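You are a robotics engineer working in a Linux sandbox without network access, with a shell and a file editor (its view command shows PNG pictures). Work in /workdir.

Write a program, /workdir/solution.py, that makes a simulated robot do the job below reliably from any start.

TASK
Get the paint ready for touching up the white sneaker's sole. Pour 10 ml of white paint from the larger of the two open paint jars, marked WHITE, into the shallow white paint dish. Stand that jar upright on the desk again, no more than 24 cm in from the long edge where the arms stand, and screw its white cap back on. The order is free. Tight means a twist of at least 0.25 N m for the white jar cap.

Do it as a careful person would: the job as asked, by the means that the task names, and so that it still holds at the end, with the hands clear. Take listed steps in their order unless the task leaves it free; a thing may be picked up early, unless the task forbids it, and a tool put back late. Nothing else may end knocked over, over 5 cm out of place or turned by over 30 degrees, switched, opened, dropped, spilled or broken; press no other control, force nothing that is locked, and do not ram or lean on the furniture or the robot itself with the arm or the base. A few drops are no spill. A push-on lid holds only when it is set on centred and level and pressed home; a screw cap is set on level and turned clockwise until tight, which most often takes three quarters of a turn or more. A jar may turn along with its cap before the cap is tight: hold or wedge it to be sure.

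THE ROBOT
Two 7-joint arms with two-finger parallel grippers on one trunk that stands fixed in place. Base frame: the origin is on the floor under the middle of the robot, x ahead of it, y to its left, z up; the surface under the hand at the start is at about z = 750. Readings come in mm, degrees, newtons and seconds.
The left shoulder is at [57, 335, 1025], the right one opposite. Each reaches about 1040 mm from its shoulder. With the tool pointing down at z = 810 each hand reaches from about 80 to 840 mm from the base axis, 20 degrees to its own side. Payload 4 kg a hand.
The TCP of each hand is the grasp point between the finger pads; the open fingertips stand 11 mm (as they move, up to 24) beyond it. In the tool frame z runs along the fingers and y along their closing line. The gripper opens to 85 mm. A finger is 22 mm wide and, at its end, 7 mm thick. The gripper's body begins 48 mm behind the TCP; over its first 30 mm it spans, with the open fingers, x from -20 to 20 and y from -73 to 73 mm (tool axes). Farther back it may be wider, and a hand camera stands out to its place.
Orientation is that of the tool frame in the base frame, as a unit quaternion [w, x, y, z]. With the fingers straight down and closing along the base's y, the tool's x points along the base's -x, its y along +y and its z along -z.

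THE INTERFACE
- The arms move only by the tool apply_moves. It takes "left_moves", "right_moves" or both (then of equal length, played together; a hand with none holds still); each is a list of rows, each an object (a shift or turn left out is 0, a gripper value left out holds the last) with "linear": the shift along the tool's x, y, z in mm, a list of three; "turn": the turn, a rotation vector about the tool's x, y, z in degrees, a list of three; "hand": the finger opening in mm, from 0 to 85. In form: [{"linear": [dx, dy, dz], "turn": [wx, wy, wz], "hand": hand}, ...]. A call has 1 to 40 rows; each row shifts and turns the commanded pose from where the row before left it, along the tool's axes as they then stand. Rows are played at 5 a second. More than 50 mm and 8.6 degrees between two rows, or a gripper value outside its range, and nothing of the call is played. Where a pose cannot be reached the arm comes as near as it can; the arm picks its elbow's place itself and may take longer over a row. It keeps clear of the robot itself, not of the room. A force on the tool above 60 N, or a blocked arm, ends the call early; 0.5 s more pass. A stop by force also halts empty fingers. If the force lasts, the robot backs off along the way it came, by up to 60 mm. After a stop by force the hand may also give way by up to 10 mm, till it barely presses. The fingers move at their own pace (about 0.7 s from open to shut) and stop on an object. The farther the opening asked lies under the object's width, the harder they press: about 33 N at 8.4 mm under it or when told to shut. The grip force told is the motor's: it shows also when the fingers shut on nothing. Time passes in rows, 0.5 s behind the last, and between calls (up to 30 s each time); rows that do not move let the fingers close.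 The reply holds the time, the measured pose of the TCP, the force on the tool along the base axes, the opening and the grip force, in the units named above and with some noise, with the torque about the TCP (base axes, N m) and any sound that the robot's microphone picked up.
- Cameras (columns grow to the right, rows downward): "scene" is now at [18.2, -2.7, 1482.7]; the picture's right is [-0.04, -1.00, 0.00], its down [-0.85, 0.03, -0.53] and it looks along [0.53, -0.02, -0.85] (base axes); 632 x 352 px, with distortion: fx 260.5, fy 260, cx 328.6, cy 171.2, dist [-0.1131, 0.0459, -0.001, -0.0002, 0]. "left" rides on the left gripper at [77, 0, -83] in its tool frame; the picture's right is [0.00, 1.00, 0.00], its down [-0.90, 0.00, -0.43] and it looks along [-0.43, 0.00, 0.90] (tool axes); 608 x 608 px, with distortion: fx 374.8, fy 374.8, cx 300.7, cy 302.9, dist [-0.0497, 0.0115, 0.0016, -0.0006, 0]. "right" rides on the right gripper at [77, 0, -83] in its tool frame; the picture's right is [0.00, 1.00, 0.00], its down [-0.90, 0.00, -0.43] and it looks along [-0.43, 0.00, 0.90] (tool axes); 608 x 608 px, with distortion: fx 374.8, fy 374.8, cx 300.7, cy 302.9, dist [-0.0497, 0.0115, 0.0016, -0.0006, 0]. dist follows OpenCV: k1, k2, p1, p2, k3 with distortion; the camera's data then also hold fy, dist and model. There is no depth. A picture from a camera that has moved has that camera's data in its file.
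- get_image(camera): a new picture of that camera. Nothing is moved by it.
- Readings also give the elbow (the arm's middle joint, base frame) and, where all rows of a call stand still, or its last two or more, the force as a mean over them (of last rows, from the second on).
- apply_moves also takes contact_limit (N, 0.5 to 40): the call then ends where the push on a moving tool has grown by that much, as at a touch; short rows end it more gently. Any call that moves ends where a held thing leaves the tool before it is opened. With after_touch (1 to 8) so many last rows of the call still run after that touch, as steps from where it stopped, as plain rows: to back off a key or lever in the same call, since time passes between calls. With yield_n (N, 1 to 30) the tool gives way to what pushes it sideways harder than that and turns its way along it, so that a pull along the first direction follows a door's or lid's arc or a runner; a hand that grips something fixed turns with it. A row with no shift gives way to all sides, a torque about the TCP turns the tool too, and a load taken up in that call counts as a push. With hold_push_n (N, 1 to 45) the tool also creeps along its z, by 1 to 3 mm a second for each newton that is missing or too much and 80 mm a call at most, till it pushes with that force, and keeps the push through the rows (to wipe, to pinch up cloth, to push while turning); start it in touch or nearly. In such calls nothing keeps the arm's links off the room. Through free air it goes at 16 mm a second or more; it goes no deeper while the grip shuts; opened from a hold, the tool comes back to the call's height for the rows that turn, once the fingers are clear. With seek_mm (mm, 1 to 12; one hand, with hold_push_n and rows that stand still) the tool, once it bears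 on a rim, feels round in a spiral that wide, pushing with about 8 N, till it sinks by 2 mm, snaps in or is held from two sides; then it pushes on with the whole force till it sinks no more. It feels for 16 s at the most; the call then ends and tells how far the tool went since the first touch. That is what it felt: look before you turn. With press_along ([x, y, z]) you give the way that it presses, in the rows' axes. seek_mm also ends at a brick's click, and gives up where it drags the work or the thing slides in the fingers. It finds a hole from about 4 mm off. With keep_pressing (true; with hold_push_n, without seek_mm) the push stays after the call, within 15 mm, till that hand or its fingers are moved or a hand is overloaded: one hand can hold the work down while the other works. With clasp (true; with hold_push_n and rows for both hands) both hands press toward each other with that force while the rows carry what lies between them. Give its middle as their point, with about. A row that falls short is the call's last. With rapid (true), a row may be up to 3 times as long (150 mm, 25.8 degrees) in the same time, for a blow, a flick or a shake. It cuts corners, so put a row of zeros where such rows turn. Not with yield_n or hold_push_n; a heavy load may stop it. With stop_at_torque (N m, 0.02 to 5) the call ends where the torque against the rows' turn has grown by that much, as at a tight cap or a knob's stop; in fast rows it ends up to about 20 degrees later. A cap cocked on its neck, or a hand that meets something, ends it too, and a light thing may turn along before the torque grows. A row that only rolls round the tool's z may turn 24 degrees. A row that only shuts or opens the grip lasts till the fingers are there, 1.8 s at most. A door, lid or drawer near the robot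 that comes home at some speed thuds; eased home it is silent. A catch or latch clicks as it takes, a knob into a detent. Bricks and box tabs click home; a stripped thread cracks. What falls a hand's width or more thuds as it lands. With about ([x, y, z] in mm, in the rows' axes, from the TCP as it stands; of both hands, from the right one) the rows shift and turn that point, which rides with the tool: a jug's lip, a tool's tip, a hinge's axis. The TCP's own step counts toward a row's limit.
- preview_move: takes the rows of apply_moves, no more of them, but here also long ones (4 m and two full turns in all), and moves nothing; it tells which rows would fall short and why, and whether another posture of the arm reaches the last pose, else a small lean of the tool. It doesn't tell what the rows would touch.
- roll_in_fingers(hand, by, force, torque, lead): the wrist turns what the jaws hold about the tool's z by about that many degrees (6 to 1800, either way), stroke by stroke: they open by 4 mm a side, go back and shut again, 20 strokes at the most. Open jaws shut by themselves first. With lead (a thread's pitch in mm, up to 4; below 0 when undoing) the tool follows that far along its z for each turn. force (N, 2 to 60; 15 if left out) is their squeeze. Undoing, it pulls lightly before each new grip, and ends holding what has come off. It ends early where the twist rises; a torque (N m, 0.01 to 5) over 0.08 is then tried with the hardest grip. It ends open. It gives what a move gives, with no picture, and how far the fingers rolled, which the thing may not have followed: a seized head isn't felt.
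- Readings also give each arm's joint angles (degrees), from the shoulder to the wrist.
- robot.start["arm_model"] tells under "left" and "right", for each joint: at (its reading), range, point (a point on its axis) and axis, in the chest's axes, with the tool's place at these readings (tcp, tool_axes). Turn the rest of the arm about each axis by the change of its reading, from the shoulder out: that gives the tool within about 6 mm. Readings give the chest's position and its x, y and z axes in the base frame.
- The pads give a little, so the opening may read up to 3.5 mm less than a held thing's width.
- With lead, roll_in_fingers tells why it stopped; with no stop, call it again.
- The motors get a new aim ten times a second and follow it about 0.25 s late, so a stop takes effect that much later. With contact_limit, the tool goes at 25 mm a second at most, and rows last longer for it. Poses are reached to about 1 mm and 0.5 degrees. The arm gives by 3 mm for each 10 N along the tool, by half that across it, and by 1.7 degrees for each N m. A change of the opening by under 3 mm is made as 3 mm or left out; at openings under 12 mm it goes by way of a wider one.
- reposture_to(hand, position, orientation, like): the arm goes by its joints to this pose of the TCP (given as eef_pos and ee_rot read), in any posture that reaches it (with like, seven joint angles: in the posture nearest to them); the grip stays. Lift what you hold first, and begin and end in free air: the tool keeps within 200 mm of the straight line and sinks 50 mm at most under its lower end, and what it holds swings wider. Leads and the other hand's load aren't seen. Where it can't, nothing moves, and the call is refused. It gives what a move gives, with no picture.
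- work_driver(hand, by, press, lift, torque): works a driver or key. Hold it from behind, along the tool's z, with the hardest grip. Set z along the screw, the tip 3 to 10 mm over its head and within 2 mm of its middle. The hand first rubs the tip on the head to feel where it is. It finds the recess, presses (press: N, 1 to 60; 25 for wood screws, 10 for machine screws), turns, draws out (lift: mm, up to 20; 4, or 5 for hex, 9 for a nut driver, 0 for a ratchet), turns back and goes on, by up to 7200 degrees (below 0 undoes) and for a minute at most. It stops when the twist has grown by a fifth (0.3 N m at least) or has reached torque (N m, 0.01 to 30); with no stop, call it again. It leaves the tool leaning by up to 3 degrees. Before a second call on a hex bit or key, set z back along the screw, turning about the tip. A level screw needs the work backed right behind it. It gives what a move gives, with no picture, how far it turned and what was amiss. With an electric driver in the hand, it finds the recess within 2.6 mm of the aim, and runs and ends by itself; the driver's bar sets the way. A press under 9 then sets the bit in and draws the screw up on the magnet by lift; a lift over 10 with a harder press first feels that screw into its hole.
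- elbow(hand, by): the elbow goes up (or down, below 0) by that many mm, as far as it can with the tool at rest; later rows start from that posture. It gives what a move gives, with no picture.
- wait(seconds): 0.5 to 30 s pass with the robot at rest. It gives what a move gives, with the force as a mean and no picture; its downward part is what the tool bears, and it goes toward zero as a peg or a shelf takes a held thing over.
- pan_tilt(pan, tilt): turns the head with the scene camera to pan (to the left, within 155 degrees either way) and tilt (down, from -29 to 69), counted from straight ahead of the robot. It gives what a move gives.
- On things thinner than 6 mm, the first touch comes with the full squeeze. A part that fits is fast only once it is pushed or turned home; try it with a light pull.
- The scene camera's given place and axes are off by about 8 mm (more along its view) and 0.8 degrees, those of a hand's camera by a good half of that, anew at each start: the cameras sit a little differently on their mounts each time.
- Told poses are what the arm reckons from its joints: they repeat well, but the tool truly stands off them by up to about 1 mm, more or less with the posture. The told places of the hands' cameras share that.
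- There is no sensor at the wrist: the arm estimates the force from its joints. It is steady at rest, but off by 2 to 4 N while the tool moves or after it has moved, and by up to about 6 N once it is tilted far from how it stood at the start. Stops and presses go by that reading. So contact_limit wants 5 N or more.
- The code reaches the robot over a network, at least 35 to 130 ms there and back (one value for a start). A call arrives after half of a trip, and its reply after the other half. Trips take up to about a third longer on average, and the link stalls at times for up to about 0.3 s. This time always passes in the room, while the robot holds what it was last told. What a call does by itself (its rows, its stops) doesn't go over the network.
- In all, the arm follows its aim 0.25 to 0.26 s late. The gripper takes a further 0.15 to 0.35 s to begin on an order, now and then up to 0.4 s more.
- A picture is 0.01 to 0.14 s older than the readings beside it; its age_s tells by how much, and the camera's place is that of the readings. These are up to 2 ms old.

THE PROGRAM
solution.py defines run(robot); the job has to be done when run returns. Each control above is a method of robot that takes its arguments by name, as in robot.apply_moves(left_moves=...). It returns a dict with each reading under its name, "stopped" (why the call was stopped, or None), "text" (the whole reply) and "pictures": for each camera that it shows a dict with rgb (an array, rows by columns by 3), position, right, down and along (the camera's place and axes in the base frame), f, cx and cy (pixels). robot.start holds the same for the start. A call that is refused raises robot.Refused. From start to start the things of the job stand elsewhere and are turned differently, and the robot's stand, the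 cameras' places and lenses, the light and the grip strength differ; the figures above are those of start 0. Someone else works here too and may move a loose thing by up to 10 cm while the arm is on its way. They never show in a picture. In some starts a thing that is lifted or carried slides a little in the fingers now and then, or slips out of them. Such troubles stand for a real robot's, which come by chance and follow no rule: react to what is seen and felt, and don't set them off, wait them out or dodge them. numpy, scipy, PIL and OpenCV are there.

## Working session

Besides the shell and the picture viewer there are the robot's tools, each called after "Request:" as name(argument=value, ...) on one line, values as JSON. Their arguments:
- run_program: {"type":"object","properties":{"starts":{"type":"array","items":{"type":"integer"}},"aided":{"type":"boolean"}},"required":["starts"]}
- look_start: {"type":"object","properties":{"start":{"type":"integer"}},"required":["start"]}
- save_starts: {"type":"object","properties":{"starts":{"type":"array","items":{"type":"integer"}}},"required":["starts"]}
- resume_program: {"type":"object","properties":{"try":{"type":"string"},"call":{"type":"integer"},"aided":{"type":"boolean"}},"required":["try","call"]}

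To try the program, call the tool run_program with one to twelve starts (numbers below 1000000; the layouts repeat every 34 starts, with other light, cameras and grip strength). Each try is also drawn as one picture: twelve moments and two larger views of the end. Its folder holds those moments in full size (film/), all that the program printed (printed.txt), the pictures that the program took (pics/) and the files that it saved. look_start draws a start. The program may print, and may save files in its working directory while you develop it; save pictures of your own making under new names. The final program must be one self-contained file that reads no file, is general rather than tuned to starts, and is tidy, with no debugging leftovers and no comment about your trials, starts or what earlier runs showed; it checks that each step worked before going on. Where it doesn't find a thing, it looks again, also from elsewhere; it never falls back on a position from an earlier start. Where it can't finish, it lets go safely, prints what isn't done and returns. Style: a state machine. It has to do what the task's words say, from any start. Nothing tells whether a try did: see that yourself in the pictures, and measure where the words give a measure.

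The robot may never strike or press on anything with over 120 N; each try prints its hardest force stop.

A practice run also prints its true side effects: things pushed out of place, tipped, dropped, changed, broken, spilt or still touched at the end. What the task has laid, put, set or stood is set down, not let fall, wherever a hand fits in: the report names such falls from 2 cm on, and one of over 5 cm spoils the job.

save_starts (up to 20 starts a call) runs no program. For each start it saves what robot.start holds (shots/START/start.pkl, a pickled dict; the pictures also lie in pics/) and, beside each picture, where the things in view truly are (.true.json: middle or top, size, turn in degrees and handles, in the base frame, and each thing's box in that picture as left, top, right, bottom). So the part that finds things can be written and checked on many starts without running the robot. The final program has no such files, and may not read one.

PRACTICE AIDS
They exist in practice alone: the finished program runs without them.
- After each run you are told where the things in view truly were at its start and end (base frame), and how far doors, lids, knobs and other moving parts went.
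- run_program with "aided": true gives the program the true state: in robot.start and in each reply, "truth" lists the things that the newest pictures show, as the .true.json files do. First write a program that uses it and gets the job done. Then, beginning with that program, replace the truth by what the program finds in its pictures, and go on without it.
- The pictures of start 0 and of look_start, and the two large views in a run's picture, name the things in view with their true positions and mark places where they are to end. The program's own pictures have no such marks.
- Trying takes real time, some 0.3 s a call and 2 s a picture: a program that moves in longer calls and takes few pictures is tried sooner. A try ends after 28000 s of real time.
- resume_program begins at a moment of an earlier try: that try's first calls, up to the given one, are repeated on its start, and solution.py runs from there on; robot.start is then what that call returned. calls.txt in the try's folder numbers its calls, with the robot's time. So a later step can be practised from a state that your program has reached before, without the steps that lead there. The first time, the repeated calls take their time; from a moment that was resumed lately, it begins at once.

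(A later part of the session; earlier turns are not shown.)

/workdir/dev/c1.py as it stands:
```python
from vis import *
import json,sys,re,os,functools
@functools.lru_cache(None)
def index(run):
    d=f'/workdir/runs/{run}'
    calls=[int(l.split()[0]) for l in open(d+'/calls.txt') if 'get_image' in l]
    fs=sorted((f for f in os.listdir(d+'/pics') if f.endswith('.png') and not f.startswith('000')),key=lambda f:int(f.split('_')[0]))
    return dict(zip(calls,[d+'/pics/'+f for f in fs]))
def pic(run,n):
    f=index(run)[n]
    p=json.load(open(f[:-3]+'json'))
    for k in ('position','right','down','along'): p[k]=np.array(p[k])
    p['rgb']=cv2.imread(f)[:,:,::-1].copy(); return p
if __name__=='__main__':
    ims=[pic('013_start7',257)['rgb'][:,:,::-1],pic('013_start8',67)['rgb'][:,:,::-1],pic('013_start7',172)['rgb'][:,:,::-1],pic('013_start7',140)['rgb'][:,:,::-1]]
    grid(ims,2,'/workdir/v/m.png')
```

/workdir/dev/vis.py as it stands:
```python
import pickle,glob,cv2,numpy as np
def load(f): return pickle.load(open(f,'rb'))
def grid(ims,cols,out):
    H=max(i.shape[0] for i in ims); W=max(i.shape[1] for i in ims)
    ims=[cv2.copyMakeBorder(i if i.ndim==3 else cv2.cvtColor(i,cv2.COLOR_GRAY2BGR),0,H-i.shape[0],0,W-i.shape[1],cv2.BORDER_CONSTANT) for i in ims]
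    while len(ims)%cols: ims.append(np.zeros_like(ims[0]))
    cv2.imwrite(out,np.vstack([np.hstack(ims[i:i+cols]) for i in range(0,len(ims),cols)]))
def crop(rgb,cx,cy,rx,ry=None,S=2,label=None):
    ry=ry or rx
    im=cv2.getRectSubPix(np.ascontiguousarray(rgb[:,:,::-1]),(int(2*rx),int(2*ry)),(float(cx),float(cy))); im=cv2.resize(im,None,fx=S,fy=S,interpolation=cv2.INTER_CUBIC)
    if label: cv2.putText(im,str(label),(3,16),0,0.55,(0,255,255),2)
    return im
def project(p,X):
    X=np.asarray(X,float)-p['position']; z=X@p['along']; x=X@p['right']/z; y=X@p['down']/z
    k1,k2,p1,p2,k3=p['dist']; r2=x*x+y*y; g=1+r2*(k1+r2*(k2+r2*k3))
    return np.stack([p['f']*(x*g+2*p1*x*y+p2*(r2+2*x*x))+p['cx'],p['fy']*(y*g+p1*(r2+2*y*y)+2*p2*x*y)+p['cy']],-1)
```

View /workdir/v/m.png

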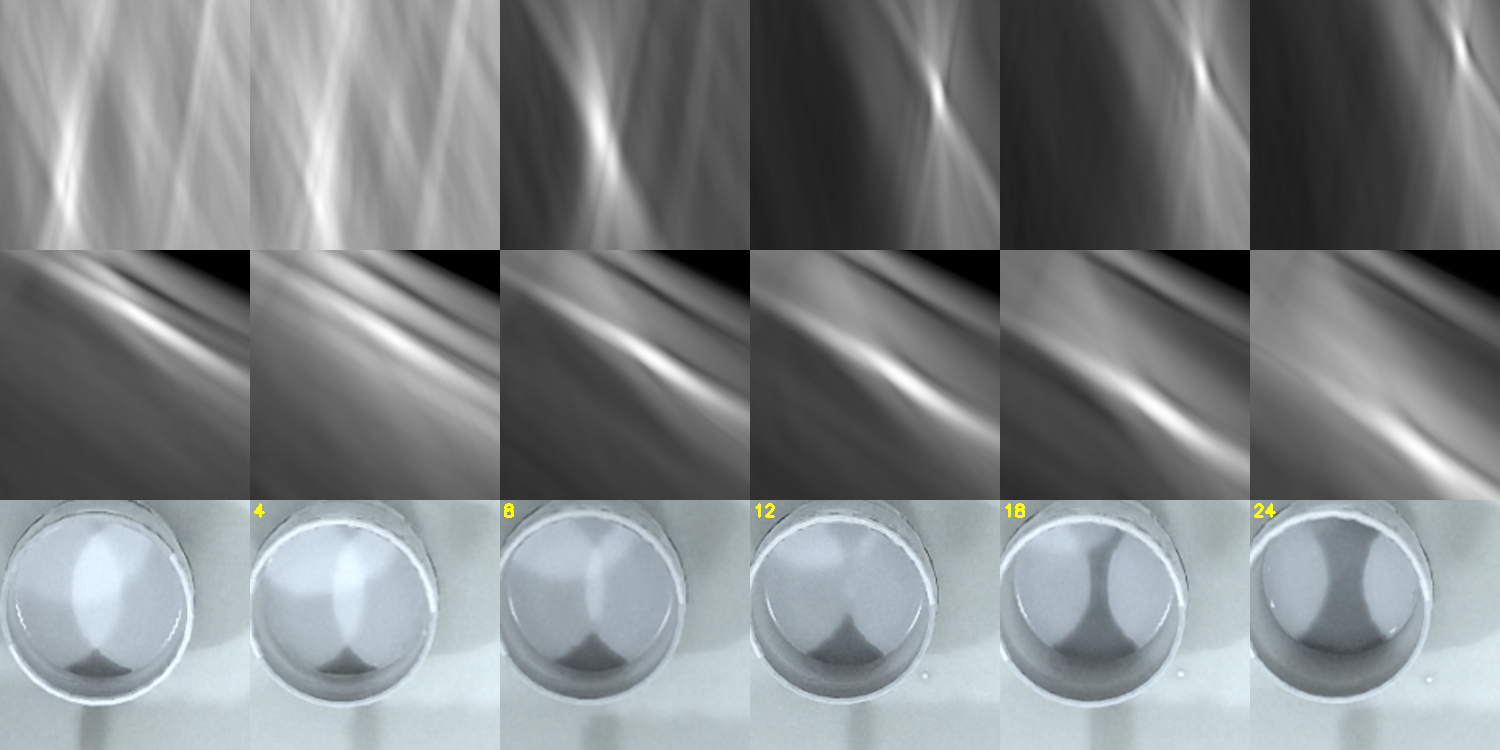

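```bash
cd /workdir; cmp solution.py dev/solution_022.py && echo same; tail -32 runs/022_start225/calls.txt | cut -c1-220 | head -14; cd dev; cat > t8.py <<'E'
from c1 import *
END={221:((315,69),(384,-131)),222:((275,172),(326,-217)),223:((278,221),(357,-220)),224:((327,170),(308,-154)),225:((310,68),(388,-223)),226:((365,220),(450,124)),227:((274,171),(255,-161)),229:((272,168),(316,-153)),230:((326,219),(404,-7)),231:((313,71),(252,-93)),232:((270,218),(274,-184)),233:((269,172),(330,-108))}
ims=[]
for s,(j,d) in END.items():
    run=f'022_start{s}'; P=[pic(run,n) for n in sorted(index(run))[-8:]]
    for X,aim in ((np.array([*j,780.]),130),(np.array([*d,770.]),0)):
        p=min(P,key=lambda p:abs(p['position'][1]-X[1]-aim) if aim==0 or P[-1]['position'][1]-X[1]>60 else abs(p['position'][1]-X[1]+90))
        u=project(p,X); ims.append(crop(p['rgb'],u[0],u[1],75,S=1.6,label=s))
grid(ims,6,'../v/m.png')
E
python3 t8.py
```

```text
same
243 363.6 s apply_moves
244 365.6 s apply_moves
245 366.6 s apply_moves
246 368.9 s apply_moves
247 370.6 s apply_moves
248 372.0 s apply_moves
249 373.4 s apply_moves
250 374.8 s apply_moves
251 376.2 s apply_moves
252 377.4 s apply_moves
253 378.6 s apply_moves
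254 379.8 s apply_moves
255 381.3 s apply_moves
256 384.3 s apply_moves
```

View /workdir/v/m.png

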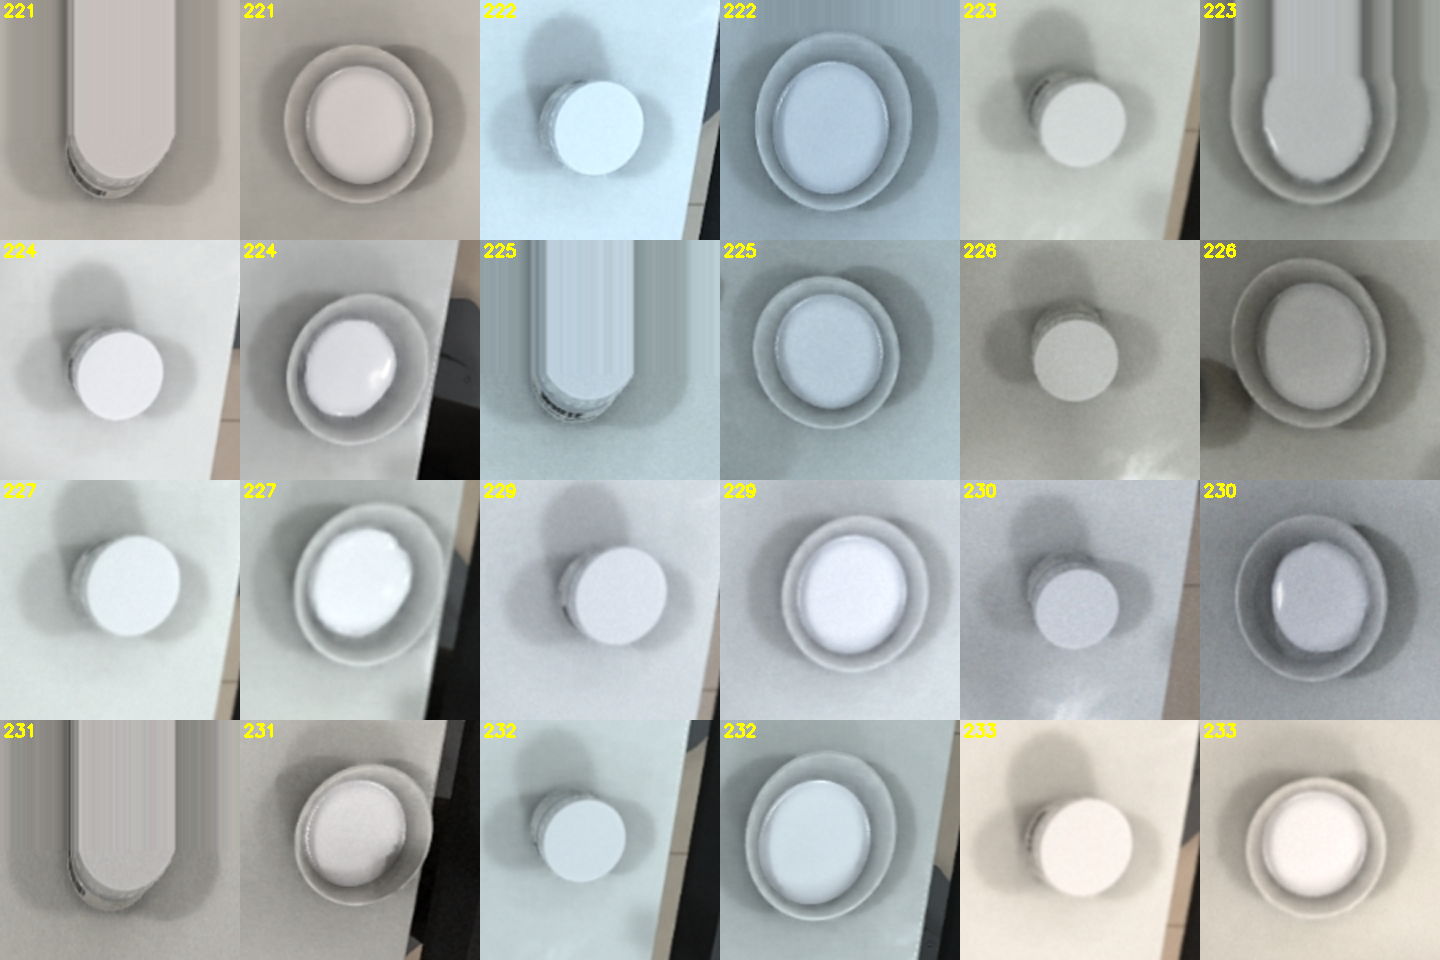

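Request:
run_program(starts=[228,234,235,236,237,238,241,242,243,245,246,247])

```text
start 228: the program ran to its end; ended at 374 s after 263 calls; force stops 0; side effects: none; picture: runs/024_start228/film.png
truly, at the start (base frame, mm): white paint jar middle [397.0, -214.0, 771.0], turned -77.0 degrees; white paint dish middle [271.0, -41.0, 764.0], turned 95.0 degrees; bare desk edge top [330.0, -125.0, 750.0], turned 180.0 degrees; yellow paint brush middle [484.0, -469.0, 837.0], turned -178.0 degrees; red paint brush middle [484.0, -482.0, 838.0], turned 179.0 degrees; wax dauber middle [492.0, -392.0, 785.0], turned 180.0 degrees; brush pot middle [505.0, -475.0, 800.0], turned 180.0 degrees; rinsing cup middle [496.0, -313.0, 793.0], turned 180.0 degrees; open wax tin middle [590.0, -445.0, 760.0], turned 180.0 degrees; yellow jar cap middle [484.0, 96.0, 789.0], turned -90.0 degrees; grey insole middle [682.0, -327.0, 752.0], turned 3.0 degrees; brown sneaker middle [629.0, -585.0, 801.0], turned -176.0 degrees; red jar cap middle [547.0, 116.0, 789.0], turned -90.0 degrees; stained rag middle [724.0, -408.0, 759.0], its own corners [[777.0, -475.0, 753.0], [714.0, -490.0, 751.0], [638.0, -364.0, 751.0], [740.0, -364.0, 754.0]], 67% lying open; black jar cap middle [486.0, 172.0, 789.0], turned -90.0 degrees; yellow paint jar middle [484.0, 96.0, 771.0], turned -90.0 degrees
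truly, at the end (base frame, mm): white paint jar middle [273.0, 170.0, 771.0], turned 88.0 degrees; white paint dish middle [273.0, -41.0, 764.0], turned 94.0 degrees; bare desk edge top [330.0, -125.0, 750.0], turned 180.0 degrees; white jar cap middle [273.0, 170.0, 789.0], turned -92.0 degrees; black jar cap middle [486.0, 172.0, 789.0], turned -90.0 degrees; small spray bottle middle [530.0, 520.0, 862.0], turned -150.0 degrees; black paint jar middle [486.0, 172.0, 771.0], turned -90.0 degrees; yellow jar cap middle [484.0, 96.0, 789.0], turned -90.0 degrees; yellow paint jar middle [484.0, 96.0, 771.0], turned -90.0 degrees; red jar cap middle [547.0, 116.0, 789.0], turned -90.0 degrees; sponge middle [520.0, 380.0, 766.0]; red paint jar middle [547.0, 116.0, 771.0], turned -90.0 degrees; water bottle middle [530.0, 670.0, 856.0], turned 180.0 degrees; green jar cap middle [610.0, 128.0, 789.0], turned -90.0 degrees; green paint jar middle [610.0, 128.0, 771.0], turned -90.0 degrees; left desk drawer middle [309.0, 435.0, 633.0], slid to 0.0 (shut 0.0, open 220.0)
truly, parts that move: left desk drawer slides from 0 (shut) to 220 (open) mm: 0 at the start, 0 to 0 on the way, 0 at the end; middle desk drawer slides from 0 (shut) to 220 (open) mm: 0 at the start, 0 to 0 on the way, 0 at the end; right desk drawer slides from 0 (shut) to 220 (open) mm: 0 at the start, 0 to 0 on the way, 0 at the end; kitchen scale tare button slides from 0 (shut) to 2 (open) mm: -0 at the start, -0 to -0 on the way, -0 at the end; eyelets drawer slides from 0 (shut) to 120 (open) mm: 0 at the start, 0 to 0 on the way, 0 at the end
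Done: 13 g of paint are in the dish, and the jar is shut tight.

start 234: the program ran to its end; ended at 429 s after 302 calls; force stops 0; side effects: none; picture: runs/024_start234/film.png
truly, at the start (base frame, mm): white paint jar middle [268.0, -47.0, 771.0], turned -87.0 degrees; white paint dish middle [271.0, -274.0, 764.0], turned -49.0 degrees; bare desk edge top [330.0, -125.0, 750.0], turned -180.0 degrees; yellow jar cap middle [484.0, 96.0, 789.0], turned -90.0 degrees; red paint brush middle [485.0, -482.0, 838.0], turned 179.0 degrees; yellow paint brush middle [484.0, -469.0, 837.0], turned -178.0 degrees; white jar cap middle [330.0, 80.0, 756.0], turned -180.0 degrees; yellow paint jar middle [484.0, 96.0, 771.0], turned -90.0 degrees; black jar cap middle [486.0, 172.0, 789.0], turned -90.0 degrees; red jar cap middle [547.0, 116.0, 789.0], turned -90.0 degrees; black paint jar middle [486.0, 172.0, 771.0], turned -90.0 degrees; brush pot middle [505.0, -475.0, 800.0], turned 180.0 degrees; red paint jar middle [547.0, 116.0, 771.0], turned -90.0 degrees; wax dauber middle [492.0, -392.0, 785.0], turned -180.0 degrees; rinsing cup middle [496.0, -313.0, 793.0], turned 180.0 degrees; folded cleaning cloth middle [555.0, -40.0, 753.0], its own corners [[617.0, 30.0, 751.0], [610.0, 31.0, 753.0], [611.0, 27.0, 754.0], [615.0, 23.0, 756.0]], 27% lying open
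truly, at the end (base frame, mm): white paint jar middle [270.0, 171.0, 771.0], turned -109.0 degrees; white paint dish middle [271.0, -274.0, 764.0], turned -47.0 degrees; bare desk edge top [330.0, -125.0, 750.0], turned -180.0 degrees; white jar cap middle [270.0, 171.0, 789.0], turned -95.0 degrees; black jar cap middle [486.0, 172.0, 789.0], turned -90.0 degrees; small spray bottle middle [530.0, 520.0, 862.0], turned -150.0 degrees; black paint jar middle [486.0, 172.0, 771.0], turned -90.0 degrees; yellow jar cap middle [484.0, 96.0, 789.0], turned -90.0 degrees; yellow paint jar middle [484.0, 96.0, 771.0], turned -90.0 degrees; red jar cap middle [547.0, 116.0, 789.0], turned -90.0 degrees; sponge middle [520.0, 380.0, 766.0]; red paint jar middle [547.0, 116.0, 771.0], turned -90.0 degrees; water bottle middle [530.0, 670.0, 856.0], turned -180.0 degrees; green jar cap middle [610.0, 128.0, 789.0], turned -90.0 degrees; green paint jar middle [610.0, 128.0, 771.0], turned -90.0 degrees; left desk drawer middle [309.0, 435.0, 633.0], slid to 0.0 (shut 0.0, open 220.0)
truly, parts that move: left desk drawer slides from 0 (shut) to 220 (open) mm: 0 at the start, 0 to 0 on the way, 0 at the end; middle desk drawer slides from 0 (shut) to 220 (open) mm: 0 at the start, 0 to 0 on the way, 0 at the end; small spray bottle trigger turns from 0 (shut) to 20 (open) degrees: -0 at the start, -0 to -0 on the way, -0 at the end; kitchen scale tare button slides from 0 (shut) to 2 (open) mm: -0 at the start, -0 to -0 on the way, -0 at the end; spare caps drawer slides from 0 (shut) to 120 (open) mm: 0 at the start, 0 to 0 on the way, 0 at the end; eyelets drawer slides from 0 (shut) to 120 (open) mm: 0 at the start, 0 to 0 on the way, 0 at the end; right desk drawer slides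 from 0 (shut) to 220 (open) mm: 0 at the start, 0 to 0 on the way, 0 at the end; wedges drawer slides from 0 (shut) to 120 (open) mm: 0 at the start, 0 to 0 on the way, 0 at the end
DISH_TO_SCALE: the dish slipped in the fingers
STAND_JAR: the jar slipped in the fingers
Done: 12 g of paint are in the dish, and the jar is shut tight.

start 235: the program ran to its end; ended at 377 s after 261 calls; force stops 0; side effects: none; picture: runs/024_start235/film.png
truly, at the start (base frame, mm): white paint jar middle [400.0, 44.0, 771.0], turned 19.0 degrees; white paint dish middle [328.0, -164.0, 764.0], turned 107.0 degrees; bare desk edge top [330.0, -75.0, 750.0], turned 180.0 degrees; black jar cap middle [486.0, 222.0, 789.0], turned -90.0 degrees; red jar cap middle [547.0, 166.0, 789.0], turned -90.0 degrees; yellow jar cap middle [484.0, 146.0, 789.0], turned -90.0 degrees; black paint jar middle [486.0, 222.0, 771.0], turned -90.0 degrees; green jar cap middle [610.0, 178.0, 789.0], turned -90.0 degrees; red paint jar middle [547.0, 166.0, 771.0], turned -90.0 degrees; yellow paint jar middle [484.0, 146.0, 771.0], turned -90.0 degrees; yellow paint brush middle [484.0, -419.0, 837.0], turned -178.0 degrees; red paint brush middle [484.0, -432.0, 838.0], turned 179.0 degrees; rinsing cup middle [496.0, -263.0, 793.0], turned 180.0 degrees; green paint jar middle [610.0, 178.0, 771.0], turned -90.0 degrees; wax dauber middle [492.0, -342.0, 785.0], turned 180.0 degrees; brush pot middle [505.0, -425.0, 800.0], turned 180.0 degrees
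truly, at the end (base frame, mm): white paint jar middle [275.0, 221.0, 771.0], turned -175.0 degrees; white paint dish middle [327.0, -164.0, 764.0], turned 108.0 degrees; bare desk edge top [330.0, -75.0, 750.0], turned 180.0 degrees; white jar cap middle [275.0, 221.0, 789.0], turned -89.0 degrees; black jar cap middle [486.0, 222.0, 789.0], turned -90.0 degrees; yellow jar cap middle [484.0, 146.0, 789.0], turned -90.0 degrees; black paint jar middle [486.0, 222.0, 771.0], turned -90.0 degrees; small spray bottle middle [530.0, 570.0, 862.0], turned -150.0 degrees; yellow paint jar middle [484.0, 146.0, 771.0], turned -90.0 degrees; red jar cap middle [547.0, 166.0, 789.0], turned -90.0 degrees; red paint jar middle [547.0, 166.0, 771.0], turned -90.0 degrees; sponge middle [520.0, 430.0, 766.0]; green jar cap middle [610.0, 178.0, 789.0], turned -90.0 degrees; green paint jar middle [610.0, 178.0, 771.0], turned -90.0 degrees; water bottle middle [530.0, 720.0, 856.0], turned 180.0 degrees; left desk drawer middle [309.0, 485.0, 633.0], slid to 0.0 (shut 0.0, open 220.0)
truly, parts that move: left desk drawer slides from 0 (shut) to 220 (open) mm: 0 at the start, 0 to 0 on the way, 0 at the end; middle desk drawer slides from 0 (shut) to 220 (open) mm: 0 at the start, 0 to 0 on the way, 0 at the end; kitchen scale tare button slides from 0 (shut) to 2 (open) mm: -0 at the start, -0 to -0 on the way, -0 at the end; eyelets drawer slides from 0 (shut) to 120 (open) mm: 0 at the start, 0 to 0 on the way, 0 at the end
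Done: 13 g of paint are in the dish, and the jar is shut tight.

start 236: the program ran to its end; ended at 411 s after 272 calls; force stops 0; side effects: none; picture: runs/024_start236/film.png
truly, at the start (base frame, mm): white paint jar middle [456.0, -119.0, 771.0], turned 23.0 degrees; white paint dish middle [260.0, -171.0, 764.0], turned -172.0 degrees; bare desk edge top [330.0, -25.0, 750.0], turned 180.0 degrees; red paint brush middle [484.0, -382.0, 838.0], turned 179.0 degrees; yellow paint brush middle [484.0, -369.0, 837.0], turned -178.0 degrees; brush pot middle [505.0, -375.0, 800.0], turned 180.0 degrees; wax dauber middle [492.0, -292.0, 785.0], turned 180.0 degrees; yellow jar cap middle [484.0, 196.0, 789.0], turned -90.0 degrees; rinsing cup middle [496.0, -213.0, 793.0], turned 180.0 degrees; red jar cap middle [547.0, 216.0, 789.0], turned -90.0 degrees; yellow paint jar middle [484.0, 196.0, 771.0], turned -90.0 degrees; black jar cap middle [486.0, 272.0, 789.0], turned -90.0 degrees; folded cleaning cloth middle [555.0, 60.0, 753.0], its own corners [[617.0, 130.0, 751.0], [610.0, 130.0, 753.0], [611.0, 126.0, 754.0], [615.0, 123.0, 756.0]], 27% lying open; open wax tin middle [590.0, -345.0, 760.0], turned 180.0 degrees; red paint jar middle [547.0, 216.0, 771.0], turned -90.0 degrees; white jar cap middle [330.0, 180.0, 756.0], turned 180.0 degrees
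truly, at the end (base frame, mm): white paint jar middle [308.0, 68.0, 771.0], turned -167.0 degrees; white paint dish middle [260.0, -170.0, 764.0], turned -171.0 degrees; bare desk edge top [330.0, -25.0, 750.0], turned 180.0 degrees; yellow jar cap middle [484.0, 196.0, 789.0], turned -90.0 degrees; black jar cap middle [486.0, 272.0, 789.0], turned -90.0 degrees; yellow paint jar middle [484.0, 196.0, 771.0], turned -90.0 degrees; white jar cap middle [308.0, 68.0, 789.0], turned -88.0 degrees; black paint jar middle [486.0, 272.0, 771.0], turned -90.0 degrees; small spray bottle trigger middle [557.0, 635.0, 930.0], turned to -0.0 degrees (shut 0.0, open 20.0); red jar cap middle [547.0, 216.0, 789.0], turned -90.0 degrees; small spray bottle middle [530.0, 620.0, 862.0], turned -150.0 degrees; red paint jar middle [547.0, 216.0, 771.0], turned -90.0 degrees; sponge middle [520.0, 480.0, 766.0]; green jar cap middle [610.0, 228.0, 789.0], turned -90.0 degrees; green paint jar middle [610.0, 228.0, 771.0], turned -90.0 degrees; folded cleaning cloth middle [555.0, 60.0, 753.0], its own corners [[617.0, 130.0, 751.0], [610.0, 130.0, 753.0], [611.0, 126.0, 754.0], [615.0, 123.0, 756.0]], 27% lying open
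truly, parts that move: small spray bottle trigger turns from 0 (shut) to 20 (open) degrees: -0 at the start, -0 to -0 on the way, -0 at the end; left desk drawer slides from 0 (shut) to 220 (open) mm: 0 at the start, 0 to 0 on the way, 0 at the end; middle desk drawer slides from 0 (shut) to 220 (open) mm: 0 at the start, 0 to 0 on the way, 0 at the end; kitchen scale tare button slides from 0 (shut) to 2 (open) mm: -0 at the start, -0 to -0 on the way, -0 at the end; spare caps drawer slides from 0 (shut) to 120 (open) mm: 0 at the start, 0 to 0 on the way, 0 at the end; wedges drawer slides from 0 (shut) to 120 (open) mm: 0 at the start, 0 to 0 on the way, 0 at the end; eyelets drawer slides from 0 (shut) to 120 (open) mm: 0 at the start, 0 to 0 on the way, 0 at the end; right desk drawer slides from 0 (shut) to 220 (open) mm: 0 at the start, 0 to 0 on the way, 0 at the end
Done: 12 g of paint are in the dish, and the jar is shut tight.

start 237: the program ran to its end; ended at 536 s after 361 calls; force stops 0; side effects: none; picture: runs/024_start237/film.png
truly, at the start (base frame, mm): white paint jar middle [279.0, -71.0, 771.0], turned 156.0 degrees; white paint dish middle [284.0, -182.0, 764.0], turned 100.0 degrees; bare desk edge top [380.0, -25.0, 750.0], turned 180.0 degrees; red paint brush middle [534.0, -382.0, 838.0], turned 179.0 degrees; yellow paint brush middle [534.0, -369.0, 837.0], turned -178.0 degrees; yellow jar cap middle [534.0, 196.0, 789.0], turned -90.0 degrees; white jar cap middle [380.0, 180.0, 756.0], turned 180.0 degrees; yellow paint jar middle [534.0, 196.0, 771.0], turned -90.0 degrees; brush pot middle [555.0, -375.0, 800.0], turned 180.0 degrees; wax dauber middle [542.0, -292.0, 785.0], turned 180.0 degrees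; rinsing cup middle [546.0, -213.0, 793.0], turned 180.0 degrees; red jar cap middle [597.0, 216.0, 789.0], turned -90.0 degrees; black jar cap middle [536.0, 272.0, 789.0], turned -90.0 degrees; red paint jar middle [597.0, 216.0, 771.0], turned -90.0 degrees; black paint jar middle [536.0, 272.0, 771.0], turned -90.0 degrees; folded cleaning cloth middle [605.0, 60.0, 753.0], its own corners [[667.0, 130.0, 751.0], [660.0, 130.0, 753.0], [661.0, 126.0, 754.0], [665.0, 123.0, 756.0]], 27% lying open
truly, at the end (base frame, mm): white paint jar middle [336.0, 69.0, 771.0], turned 132.0 degrees; white paint dish middle [284.0, -183.0, 764.0], turned 88.0 degrees; bare desk edge top [380.0, -25.0, 750.0], turned 180.0 degrees; white jar cap middle [336.0, 69.0, 789.0], turned -156.0 degrees; yellow jar cap middle [534.0, 196.0, 789.0], turned -90.0 degrees; black jar cap middle [536.0, 272.0, 789.0], turned -90.0 degrees; yellow paint jar middle [534.0, 196.0, 771.0], turned -90.0 degrees; black paint jar middle [536.0, 272.0, 771.0], turned -90.0 degrees; red jar cap middle [597.0, 216.0, 789.0], turned -90.0 degrees; red paint jar middle [597.0, 216.0, 771.0], turned -90.0 degrees; small spray bottle middle [580.0, 620.0, 862.0], turned -150.0 degrees; sponge middle [570.0, 480.0, 766.0]; green jar cap middle [660.0, 228.0, 789.0], turned -90.0 degrees; green paint jar middle [660.0, 228.0, 771.0], turned -90.0 degrees; folded cleaning cloth middle [605.0, 60.0, 753.0], its own corners [[667.0, 130.0, 751.0], [660.0, 130.0, 753.0], [661.0, 126.0, 754.0], [665.0, 123.0, 756.0]], 27% lying open; left desk drawer middle [359.0, 535.0, 633.0], slid to 0.0 (shut 0.0, open 220.0)
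truly, parts that move: left desk drawer slides from 0 (shut) to 220 (open) mm: 0 at the start, 0 to 0 on the way, 0 at the end; middle desk drawer slides from 0 (shut) to 220 (open) mm: 0 at the start, 0 to 0 on the way, 0 at the end; right desk drawer slides from 0 (shut) to 220 (open) mm: 0 at the start, 0 to 0 on the way, 0 at the end; kitchen scale tare button slides from 0 (shut) to 2 (open) mm: -0 at the start, -0 to -0 on the way, -0 at the end; spare caps drawer slides from 0 (shut) to 120 (open) mm: 0 at the start, 0 to 0 on the way, 0 at the end; eyelets drawer slides from 0 (shut) to 120 (open) mm: 0 at the start, 0 to 0 on the way, 0 at the end; wedges drawer slides from 0 (shut) to 120 (open) mm: 0 at the start, 0 to 0 on the way, 0 at the end; chalk drawer slides from 0 (shut) to 120 (open) mm: 0 at the start, 0 to 0 on the way, 0 at the end
DISH_TO_SCALE: the dish slipped in the fingers
While getting clear: the right hand did not arrive (stopped in row 11 (right hand): the held thing left the tool; the commanded pose is now the measured one)
POUR: the jar slipped in the fingers
DISH_HOME: the dish slipped in the fingers
Done: 12 g of paint are in the dish, and the jar is shut tight.

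start 238: the program ran to its end; ended at 395 s after 291 calls; force stops 0; side effects: none; picture: runs/024_start238/film.png
truly, at the start (base frame, mm): white paint jar middle [301.0, 43.0, 771.0], turned -163.0 degrees; white paint dish middle [396.0, -76.0, 764.0], turned -131.0 degrees; bare desk edge top [380.0, -25.0, 750.0], turned 180.0 degrees; rinsing cup middle [546.0, -213.0, 793.0], turned 180.0 degrees; wax dauber middle [542.0, -292.0, 785.0], turned 180.0 degrees; yellow paint brush middle [534.0, -369.0, 837.0], turned -178.0 degrees; red paint brush middle [534.0, -382.0, 838.0], turned 179.0 degrees; brush pot middle [555.0, -375.0, 800.0], turned 180.0 degrees; yellow jar cap middle [534.0, 196.0, 789.0], turned -90.0 degrees; folded cleaning cloth middle [605.0, 60.0, 753.0], its own corners [[667.0, 130.0, 751.0], [660.0, 130.0, 753.0], [661.0, 126.0, 754.0], [665.0, 123.0, 756.0]], 27% lying open; black jar cap middle [536.0, 272.0, 789.0], turned -90.0 degrees; white jar cap middle [380.0, 180.0, 756.0], turned 180.0 degrees; open wax tin middle [640.0, -345.0, 760.0], turned 180.0 degrees; grey insole middle [732.0, -227.0, 752.0], turned 3.0 degrees; yellow paint jar middle [534.0, 196.0, 771.0], turned -90.0 degrees; red jar cap middle [597.0, 216.0, 789.0], turned -90.0 degrees
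truly, at the end (base frame, mm): white paint jar middle [354.0, 71.0, 771.0], turned -169.0 degrees; white paint dish middle [395.0, -75.0, 764.0], turned -151.0 degrees; bare desk edge top [380.0, -25.0, 750.0], turned 180.0 degrees; white jar cap middle [354.0, 71.0, 789.0], turned -92.0 degrees; yellow jar cap middle [534.0, 196.0, 789.0], turned -90.0 degrees; black jar cap middle [536.0, 272.0, 789.0], turned -90.0 degrees; yellow paint jar middle [534.0, 196.0, 771.0], turned -90.0 degrees; black paint jar middle [536.0, 272.0, 771.0], turned -90.0 degrees; red jar cap middle [597.0, 216.0, 789.0], turned -90.0 degrees; red paint jar middle [597.0, 216.0, 771.0], turned -90.0 degrees; small spray bottle middle [580.0, 620.0, 862.0], turned -150.0 degrees; sponge middle [570.0, 480.0, 766.0]; green jar cap middle [660.0, 228.0, 789.0], turned -90.0 degrees; green paint jar middle [660.0, 228.0, 771.0], turned -90.0 degrees; folded cleaning cloth middle [605.0, 60.0, 753.0], its own corners [[667.0, 130.0, 751.0], [660.0, 130.0, 753.0], [661.0, 126.0, 754.0], [665.0, 123.0, 756.0]], 27% lying open; left desk drawer middle [359.0, 535.0, 633.0], slid to 0.0 (shut 0.0, open 220.0)
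truly, parts that move: small spray bottle trigger turns from 0 (shut) to 20 (open) degrees: -0 at the start, -0 to -0 on the way, -0 at the end; left desk drawer slides from 0 (shut) to 220 (open) mm: 0 at the start, 0 to 0 on the way, 0 at the end; middle desk drawer slides from 0 (shut) to 220 (open) mm: 0 at the start, 0 to 0 on the way, 0 at the end; kitchen scale tare button slides from 0 (shut) to 2 (open) mm: -0 at the start, -0 to -0 on the way, -0 at the end; spare caps drawer slides from 0 (shut) to 120 (open) mm: 0 at the start, 0 to 0 on the way, 0 at the end; eyelets drawer slides from 0 (shut) to 120 (open) mm: 0 at the start, 0 to 0 on the way, 0 at the end; wedges drawer slides from 0 (shut) to 120 (open) mm: 0 at the start, 0 to 0 on the way, 0 at the end; right desk drawer slides from 0 (shut) to 220 (open) mm: 0 at the start, 0 to 0 on the way, 0 at the end
DISH_TO_SCALE: the dish slipped in the fingers
Done: 12 g of paint are in the dish, and the jar is shut tight.

start 241: the program ran to its end; ended at 398 s after 288 calls; force stops 0; side effects: none; picture: runs/024_start241/film.png
truly, at the start (base frame, mm): white paint jar middle [358.0, 2.0, 771.0], turned -121.0 degrees; white paint dish middle [370.0, -387.0, 764.0], turned -76.0 degrees; bare desk edge top [330.0, -125.0, 750.0], turned 180.0 degrees; red paint brush middle [484.0, -482.0, 838.0], turned 179.0 degrees; yellow paint brush middle [484.0, -469.0, 837.0], turned -178.0 degrees; red jar cap middle [547.0, 116.0, 789.0], turned -90.0 degrees; brush pot middle [505.0, -475.0, 800.0], turned 180.0 degrees; yellow jar cap middle [484.0, 96.0, 789.0], turned -90.0 degrees; green jar cap middle [610.0, 128.0, 789.0], turned -90.0 degrees; wax dauber middle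 [492.0, -392.0, 785.0], turned 180.0 degrees; black jar cap middle [486.0, 172.0, 789.0], turned -90.0 degrees; red paint jar middle [547.0, 116.0, 771.0], turned -90.0 degrees; yellow paint jar middle [484.0, 96.0, 771.0], turned -90.0 degrees; green paint jar middle [610.0, 128.0, 771.0], turned -90.0 degrees; folded cleaning cloth middle [555.0, -40.0, 753.0], its own corners [[617.0, 30.0, 751.0], [610.0, 30.0, 753.0], [611.0, 26.0, 754.0], [615.0, 23.0, 756.0]], 27% lying open; rinsing cup middle [496.0, -313.0, 793.0], turned 180.0 degrees
truly, at the end (base frame, mm): white paint jar middle [274.0, 172.0, 771.0], turned 84.0 degrees; white paint dish middle [374.0, -336.0, 764.0], turned -77.0 degrees; bare desk edge top [330.0, -125.0, 750.0], turned 180.0 degrees; white jar cap middle [274.0, 172.0, 789.0], turned -97.0 degrees; black jar cap middle [486.0, 172.0, 789.0], turned -90.0 degrees; small spray bottle middle [530.0, 520.0, 862.0], turned -150.0 degrees; black paint jar middle [486.0, 172.0, 771.0], turned -90.0 degrees; yellow jar cap middle [484.0, 96.0, 789.0], turned -90.0 degrees; yellow paint jar middle [484.0, 96.0, 771.0], turned -90.0 degrees; red jar cap middle [547.0, 116.0, 789.0], turned -90.0 degrees; sponge middle [520.0, 380.0, 766.0]; red paint jar middle [547.0, 116.0, 771.0], turned -90.0 degrees; water bottle middle [530.0, 670.0, 856.0], turned 180.0 degrees; green jar cap middle [610.0, 128.0, 789.0], turned -90.0 degrees; green paint jar middle [610.0, 128.0, 771.0], turned -90.0 degrees; left desk drawer middle [309.0, 435.0, 633.0], slid to 0.0 (shut 0.0, open 220.0)
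truly, parts that move: left desk drawer slides from 0 (shut) to 220 (open) mm: 0 at the start, 0 to 0 on the way, 0 at the end; middle desk drawer slides from 0 (shut) to 220 (open) mm: 0 at the start, 0 to 0 on the way, 0 at the end; kitchen scale tare button slides from 0 (shut) to 2 (open) mm: -0 at the start, -0 to -0 on the way, -0 at the end; right desk drawer slides from 0 (shut) to 220 (open) mm: 0 at the start, 0 to 0 on the way, 0 at the end; spare caps drawer slides from 0 (shut) to 120 (open) mm: 0 at the start, 0 to 0 on the way, 0 at the end; eyelets drawer slides from 0 (shut) to 120 (open) mm: 0 at the start, 0 to 0 on the way, 0 at the end; wedges drawer slides from 0 (shut) to 120 (open) mm: 0 at the start, 0 to 0 on the way, 0 at the end; chalk drawer slides from 0 (shut) to 120 (open) mm: 0 at the start, 0 to 0 on the way, 0 at the end
DISH_TO_SCALE: the dish is not where it was seen
Done: 12 g of paint are in the dish, and the jar is shut tight.

start 242: the program ran to its end; ended at 381 s after 254 calls; force stops 0; side effects: none; picture: runs/024_start242/film.png
truly, at the start (base frame, mm): white paint jar middle [404.0, -134.0, 771.0], turned 157.0 degrees; white paint dish middle [299.0, -184.0, 764.0], turned 117.0 degrees; bare desk edge top [330.0, -125.0, 750.0], turned 180.0 degrees; red paint brush middle [484.0, -482.0, 838.0], turned 179.0 degrees; yellow paint brush middle [484.0, -469.0, 837.0], turned -178.0 degrees; brush pot middle [505.0, -475.0, 800.0], turned 180.0 degrees; red jar cap middle [547.0, 116.0, 789.0], turned -90.0 degrees; yellow jar cap middle [484.0, 96.0, 789.0], turned -90.0 degrees; green jar cap middle [610.0, 128.0, 789.0], turned -90.0 degrees; wax dauber middle [492.0, -392.0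, 785.0], turned 180.0 degrees; black jar cap middle [486.0, 172.0, 789.0], turned -90.0 degrees; red paint jar middle [547.0, 116.0, 771.0], turned -90.0 degrees; rinsing cup middle [496.0, -313.0, 793.0], turned 180.0 degrees; yellow paint jar middle [484.0, 96.0, 771.0], turned -90.0 degrees; green paint jar middle [610.0, 128.0, 771.0], turned -90.0 degrees; folded cleaning cloth middle [555.0, -40.0, 753.0], its own corners [[617.0, 30.0, 751.0], [610.0, 30.0, 753.0], [611.0, 26.0, 754.0], [615.0, 23.0, 756.0]], 27% lying open
truly, at the end (base frame, mm): white paint jar middle [269.0, 170.0, 771.0], turned -48.0 degrees; white paint dish middle [298.0, -184.0, 764.0], turned 117.0 degrees; bare desk edge top [330.0, -125.0, 750.0], turned 180.0 degrees; white jar cap middle [269.0, 170.0, 789.0], turned -101.0 degrees; black jar cap middle [486.0, 172.0, 789.0], turned -90.0 degrees; small spray bottle middle [530.0, 520.0, 862.0], turned -150.0 degrees; black paint jar middle [486.0, 172.0, 771.0], turned -90.0 degrees; yellow jar cap middle [484.0, 96.0, 789.0], turned -90.0 degrees; yellow paint jar middle [484.0, 96.0, 771.0], turned -90.0 degrees; red jar cap middle [547.0, 116.0, 789.0], turned -90.0 degrees; sponge middle [520.0, 380.0, 766.0]; water bottle middle [530.0, 670.0, 856.0], turned 180.0 degrees; red paint jar middle [547.0, 116.0, 771.0], turned -90.0 degrees; green jar cap middle [610.0, 128.0, 789.0], turned -90.0 degrees; green paint jar middle [610.0, 128.0, 771.0], turned -90.0 degrees; left desk drawer middle [309.0, 435.0, 633.0], slid to 0.0 (shut 0.0, open 220.0)
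truly, parts that move: left desk drawer slides from 0 (shut) to 220 (open) mm: 0 at the start, 0 to 0 on the way, 0 at the end; middle desk drawer slides from 0 (shut) to 220 (open) mm: 0 at the start, 0 to 0 on the way, 0 at the end; right desk drawer slides from 0 (shut) to 220 (open) mm: 0 at the start, 0 to 0 on the way, 0 at the end; kitchen scale tare button slides from 0 (shut) to 2 (open) mm: -0 at the start, -0 to -0 on the way, -0 at the end; eyelets drawer slides from 0 (shut) to 120 (open) mm: 0 at the start, 0 to 0 on the way, 0 at the end; chalk drawer slides from 0 (shut) to 120 (open) mm: 0 at the start, 0 to 0 on the way, 0 at the end
Done: 12 g of paint are in the dish, and the jar is shut tight.

start 243: the program ran to its end; ended at 432 s after 286 calls; force stops 0; side effects: none; picture: runs/024_start243/film.png
truly, at the start (base frame, mm): white paint jar middle [449.0, 74.0, 771.0], turned 144.0 degrees; white paint dish middle [284.0, -256.0, 764.0], turned 71.0 degrees; bare desk edge top [330.0, -75.0, 750.0], turned 180.0 degrees; red jar cap middle [547.0, 166.0, 789.0], turned -90.0 degrees; black jar cap middle [486.0, 222.0, 789.0], turned -90.0 degrees; yellow jar cap middle [484.0, 146.0, 789.0], turned -90.0 degrees; green jar cap middle [610.0, 178.0, 789.0], turned -90.0 degrees; red paint jar middle [547.0, 166.0, 771.0], turned -90.0 degrees; black paint jar middle [486.0, 222.0, 771.0], turned -90.0 degrees; yellow paint jar middle [484.0, 146.0, 771.0], turned -90.0 degrees; green paint jar middle [610.0, 178.0, 771.0], turned -90.0 degrees; mixing cup middle [685.0, 188.0, 773.0], turned 180.0 degrees; left sunflower sneaker middle [690.0, 300.0, 801.0], turned -172.0 degrees; folded cleaning cloth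 middle [555.0, 10.0, 753.0], its own corners [[617.0, 80.0, 751.0], [610.0, 80.0, 753.0], [611.0, 76.0, 754.0], [615.0, 73.0, 756.0]], 27% lying open; white jar cap middle [330.0, 130.0, 756.0], turned 180.0 degrees; rinsing cup middle [496.0, -263.0, 793.0], turned 180.0 degrees
truly, at the end (base frame, mm): white paint jar middle [275.0, 219.0, 771.0], turned -49.0 degrees; white paint dish middle [271.0, -313.0, 764.0], turned 68.0 degrees; bare desk edge top [330.0, -75.0, 750.0], turned 180.0 degrees; white jar cap middle [275.0, 219.0, 789.0], turned -86.0 degrees; black jar cap middle [486.0, 222.0, 789.0], turned -90.0 degrees; yellow jar cap middle [484.0, 146.0, 789.0], turned -90.0 degrees; black paint jar middle [486.0, 222.0, 771.0], turned -90.0 degrees; small spray bottle middle [530.0, 570.0, 862.0], turned -150.0 degrees; yellow paint jar middle [484.0, 146.0, 771.0], turned -90.0 degrees; red jar cap middle [547.0, 166.0, 789.0], turned -90.0 degrees; red paint jar middle [547.0, 166.0, 771.0], turned -90.0 degrees; sponge middle [520.0, 430.0, 766.0]; green jar cap middle [610.0, 178.0, 789.0], turned -90.0 degrees; green paint jar middle [610.0, 178.0, 771.0], turned -90.0 degrees; water bottle middle [530.0, 720.0, 856.0], turned 180.0 degrees; left desk drawer middle [309.0, 485.0, 633.0], slid to 0.0 (shut 0.0, open 220.0)
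truly, parts that move: left desk drawer slides from 0 (shut) to 220 (open) mm: 0 at the start, 0 to 0 on the way, 0 at the end; middle desk drawer slides from 0 (shut) to 220 (open) mm: 0 at the start, 0 to 0 on the way, 0 at the end; kitchen scale tare button slides from 0 (shut) to 2 (open) mm: -0 at the start, -0 to -0 on the way, -0 at the end; eyelets drawer slides from 0 (shut) to 120 (open) mm: 0 at the start, 0 to 0 on the way, 0 at the end; right desk drawer slides from 0 (shut) to 220 (open) mm: 0 at the start, 0 to 0 on the way, 0 at the end; chalk drawer slides from 0 (shut) to 120 (open) mm: 0 at the start, 0 to 0 on the way, 0 at the end
DISH_TO_SCALE: the dish is not where it was seen
Done: 13 g of paint are in the dish, and the jar is shut tight.

start 245: the program ran to its end; ended at 626 s after 458 calls; force stops 0; side effects: none; picture: runs/024_start245/film.png
truly, at the start (base frame, mm): white paint jar middle [333.0, -102.0, 771.0], turned -37.0 degrees; white paint dish middle [259.0, -291.0, 764.0], turned -117.0 degrees; bare desk edge top [330.0, -75.0, 750.0], turned 180.0 degrees; red paint brush middle [484.0, -432.0, 838.0], turned 179.0 degrees; yellow paint brush middle [484.0, -419.0, 837.0], turned -178.0 degrees; brush pot middle [505.0, -425.0, 800.0], turned 180.0 degrees; wax dauber middle [492.0, -342.0, 785.0], turned 180.0 degrees; yellow jar cap middle [484.0, 146.0, 789.0], turned -90.0 degrees; open wax tin middle [590.0, -395.0, 760.0], turned 180.0 degrees; white jar cap middle [330.0, 130.0, 756.0], turned 180.0 degrees; rinsing cup middle [496.0, -263.0, 793.0], turned 180.0 degrees; brown sneaker middle [629.0, -535.0, 801.0], turned -176.0 degrees; yellow paint jar middle [484.0, 146.0, 771.0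], turned -90.0 degrees; folded cleaning cloth middle [555.0, 10.0, 753.0], its own corners [[617.0, 80.0, 751.0], [610.0, 80.0, 753.0], [611.0, 76.0, 754.0], [615.0, 73.0, 756.0]], 27% lying open; red jar cap middle [547.0, 166.0, 789.0], turned -90.0 degrees; black jar cap middle [486.0, 222.0, 789.0], turned -90.0 degrees
truly, at the end (base frame, mm): white paint jar middle [278.0, 221.0, 771.0], turned -45.0 degrees; white paint dish middle [258.0, -292.0, 764.0], turned -112.0 degrees; bare desk edge top [330.0, -75.0, 750.0], turned 180.0 degrees; white jar cap middle [278.0, 221.0, 789.0], turned -85.0 degrees; black jar cap middle [486.0, 222.0, 789.0], turned -90.0 degrees; yellow jar cap middle [484.0, 146.0, 789.0], turned -90.0 degrees; black paint jar middle [486.0, 222.0, 771.0], turned -90.0 degrees; small spray bottle middle [530.0, 570.0, 862.0], turned -150.0 degrees; yellow paint jar middle [484.0, 146.0, 771.0], turned -90.0 degrees; red jar cap middle [547.0, 166.0, 789.0], turned -90.0 degrees; red paint jar middle [547.0, 166.0, 771.0], turned -90.0 degrees; sponge middle [520.0, 430.0, 766.0]; green jar cap middle [610.0, 178.0, 789.0], turned -90.0 degrees; green paint jar middle [610.0, 178.0, 771.0], turned -90.0 degrees; water bottle middle [530.0, 720.0, 856.0], turned 180.0 degrees; left desk drawer middle [309.0, 485.0, 633.0], slid to 0.0 (shut 0.0, open 220.0)
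truly, parts that move: left desk drawer slides from 0 (shut) to 220 (open) mm: 0 at the start, 0 to 0 on the way, 0 at the end; middle desk drawer slides from 0 (shut) to 220 (open) mm: 0 at the start, 0 to 0 on the way, 0 at the end; kitchen scale tare button slides from 0 (shut) to 2 (open) mm: -0 at the start, -0 to -0 on the way, -0 at the end; spare caps drawer slides from 0 (shut) to 120 (open) mm: 0 at the start, 0 to 0 on the way, 0 at the end; eyelets drawer slides from 0 (shut) to 120 (open) mm: 0 at the start, 0 to 0 on the way, 0 at the end; right desk drawer slides from 0 (shut) to 220 (open) mm: 0 at the start, 0 to 0 on the way, 0 at the end; small spray bottle trigger turns from 0 (shut) to 20 (open) degrees: -0 at the start, -0 to -0 on the way, -0 at the end; chalk drawer slides from 0 (shut) to 120 (open) mm: 0 at the start, 0 to 0 on the way, 0 at the end
DISH_TO_SCALE: the dish slipped in the fingers
DISH_TO_SCALE: the dish is not where it was seen
POUR: the jar slipped in the fingers
POUR: the jar slipped in the fingers
STAND_JAR: the jar slipped in the fingers
FETCH_CAP: the cap slipped in the fingers
Done: 12 g of paint are in the dish, and the jar is shut tight.

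start 246: the program ran to its end; ended at 420 s after 268 calls; force stops 0; side effects: none; picture: runs/024_start246/film.png
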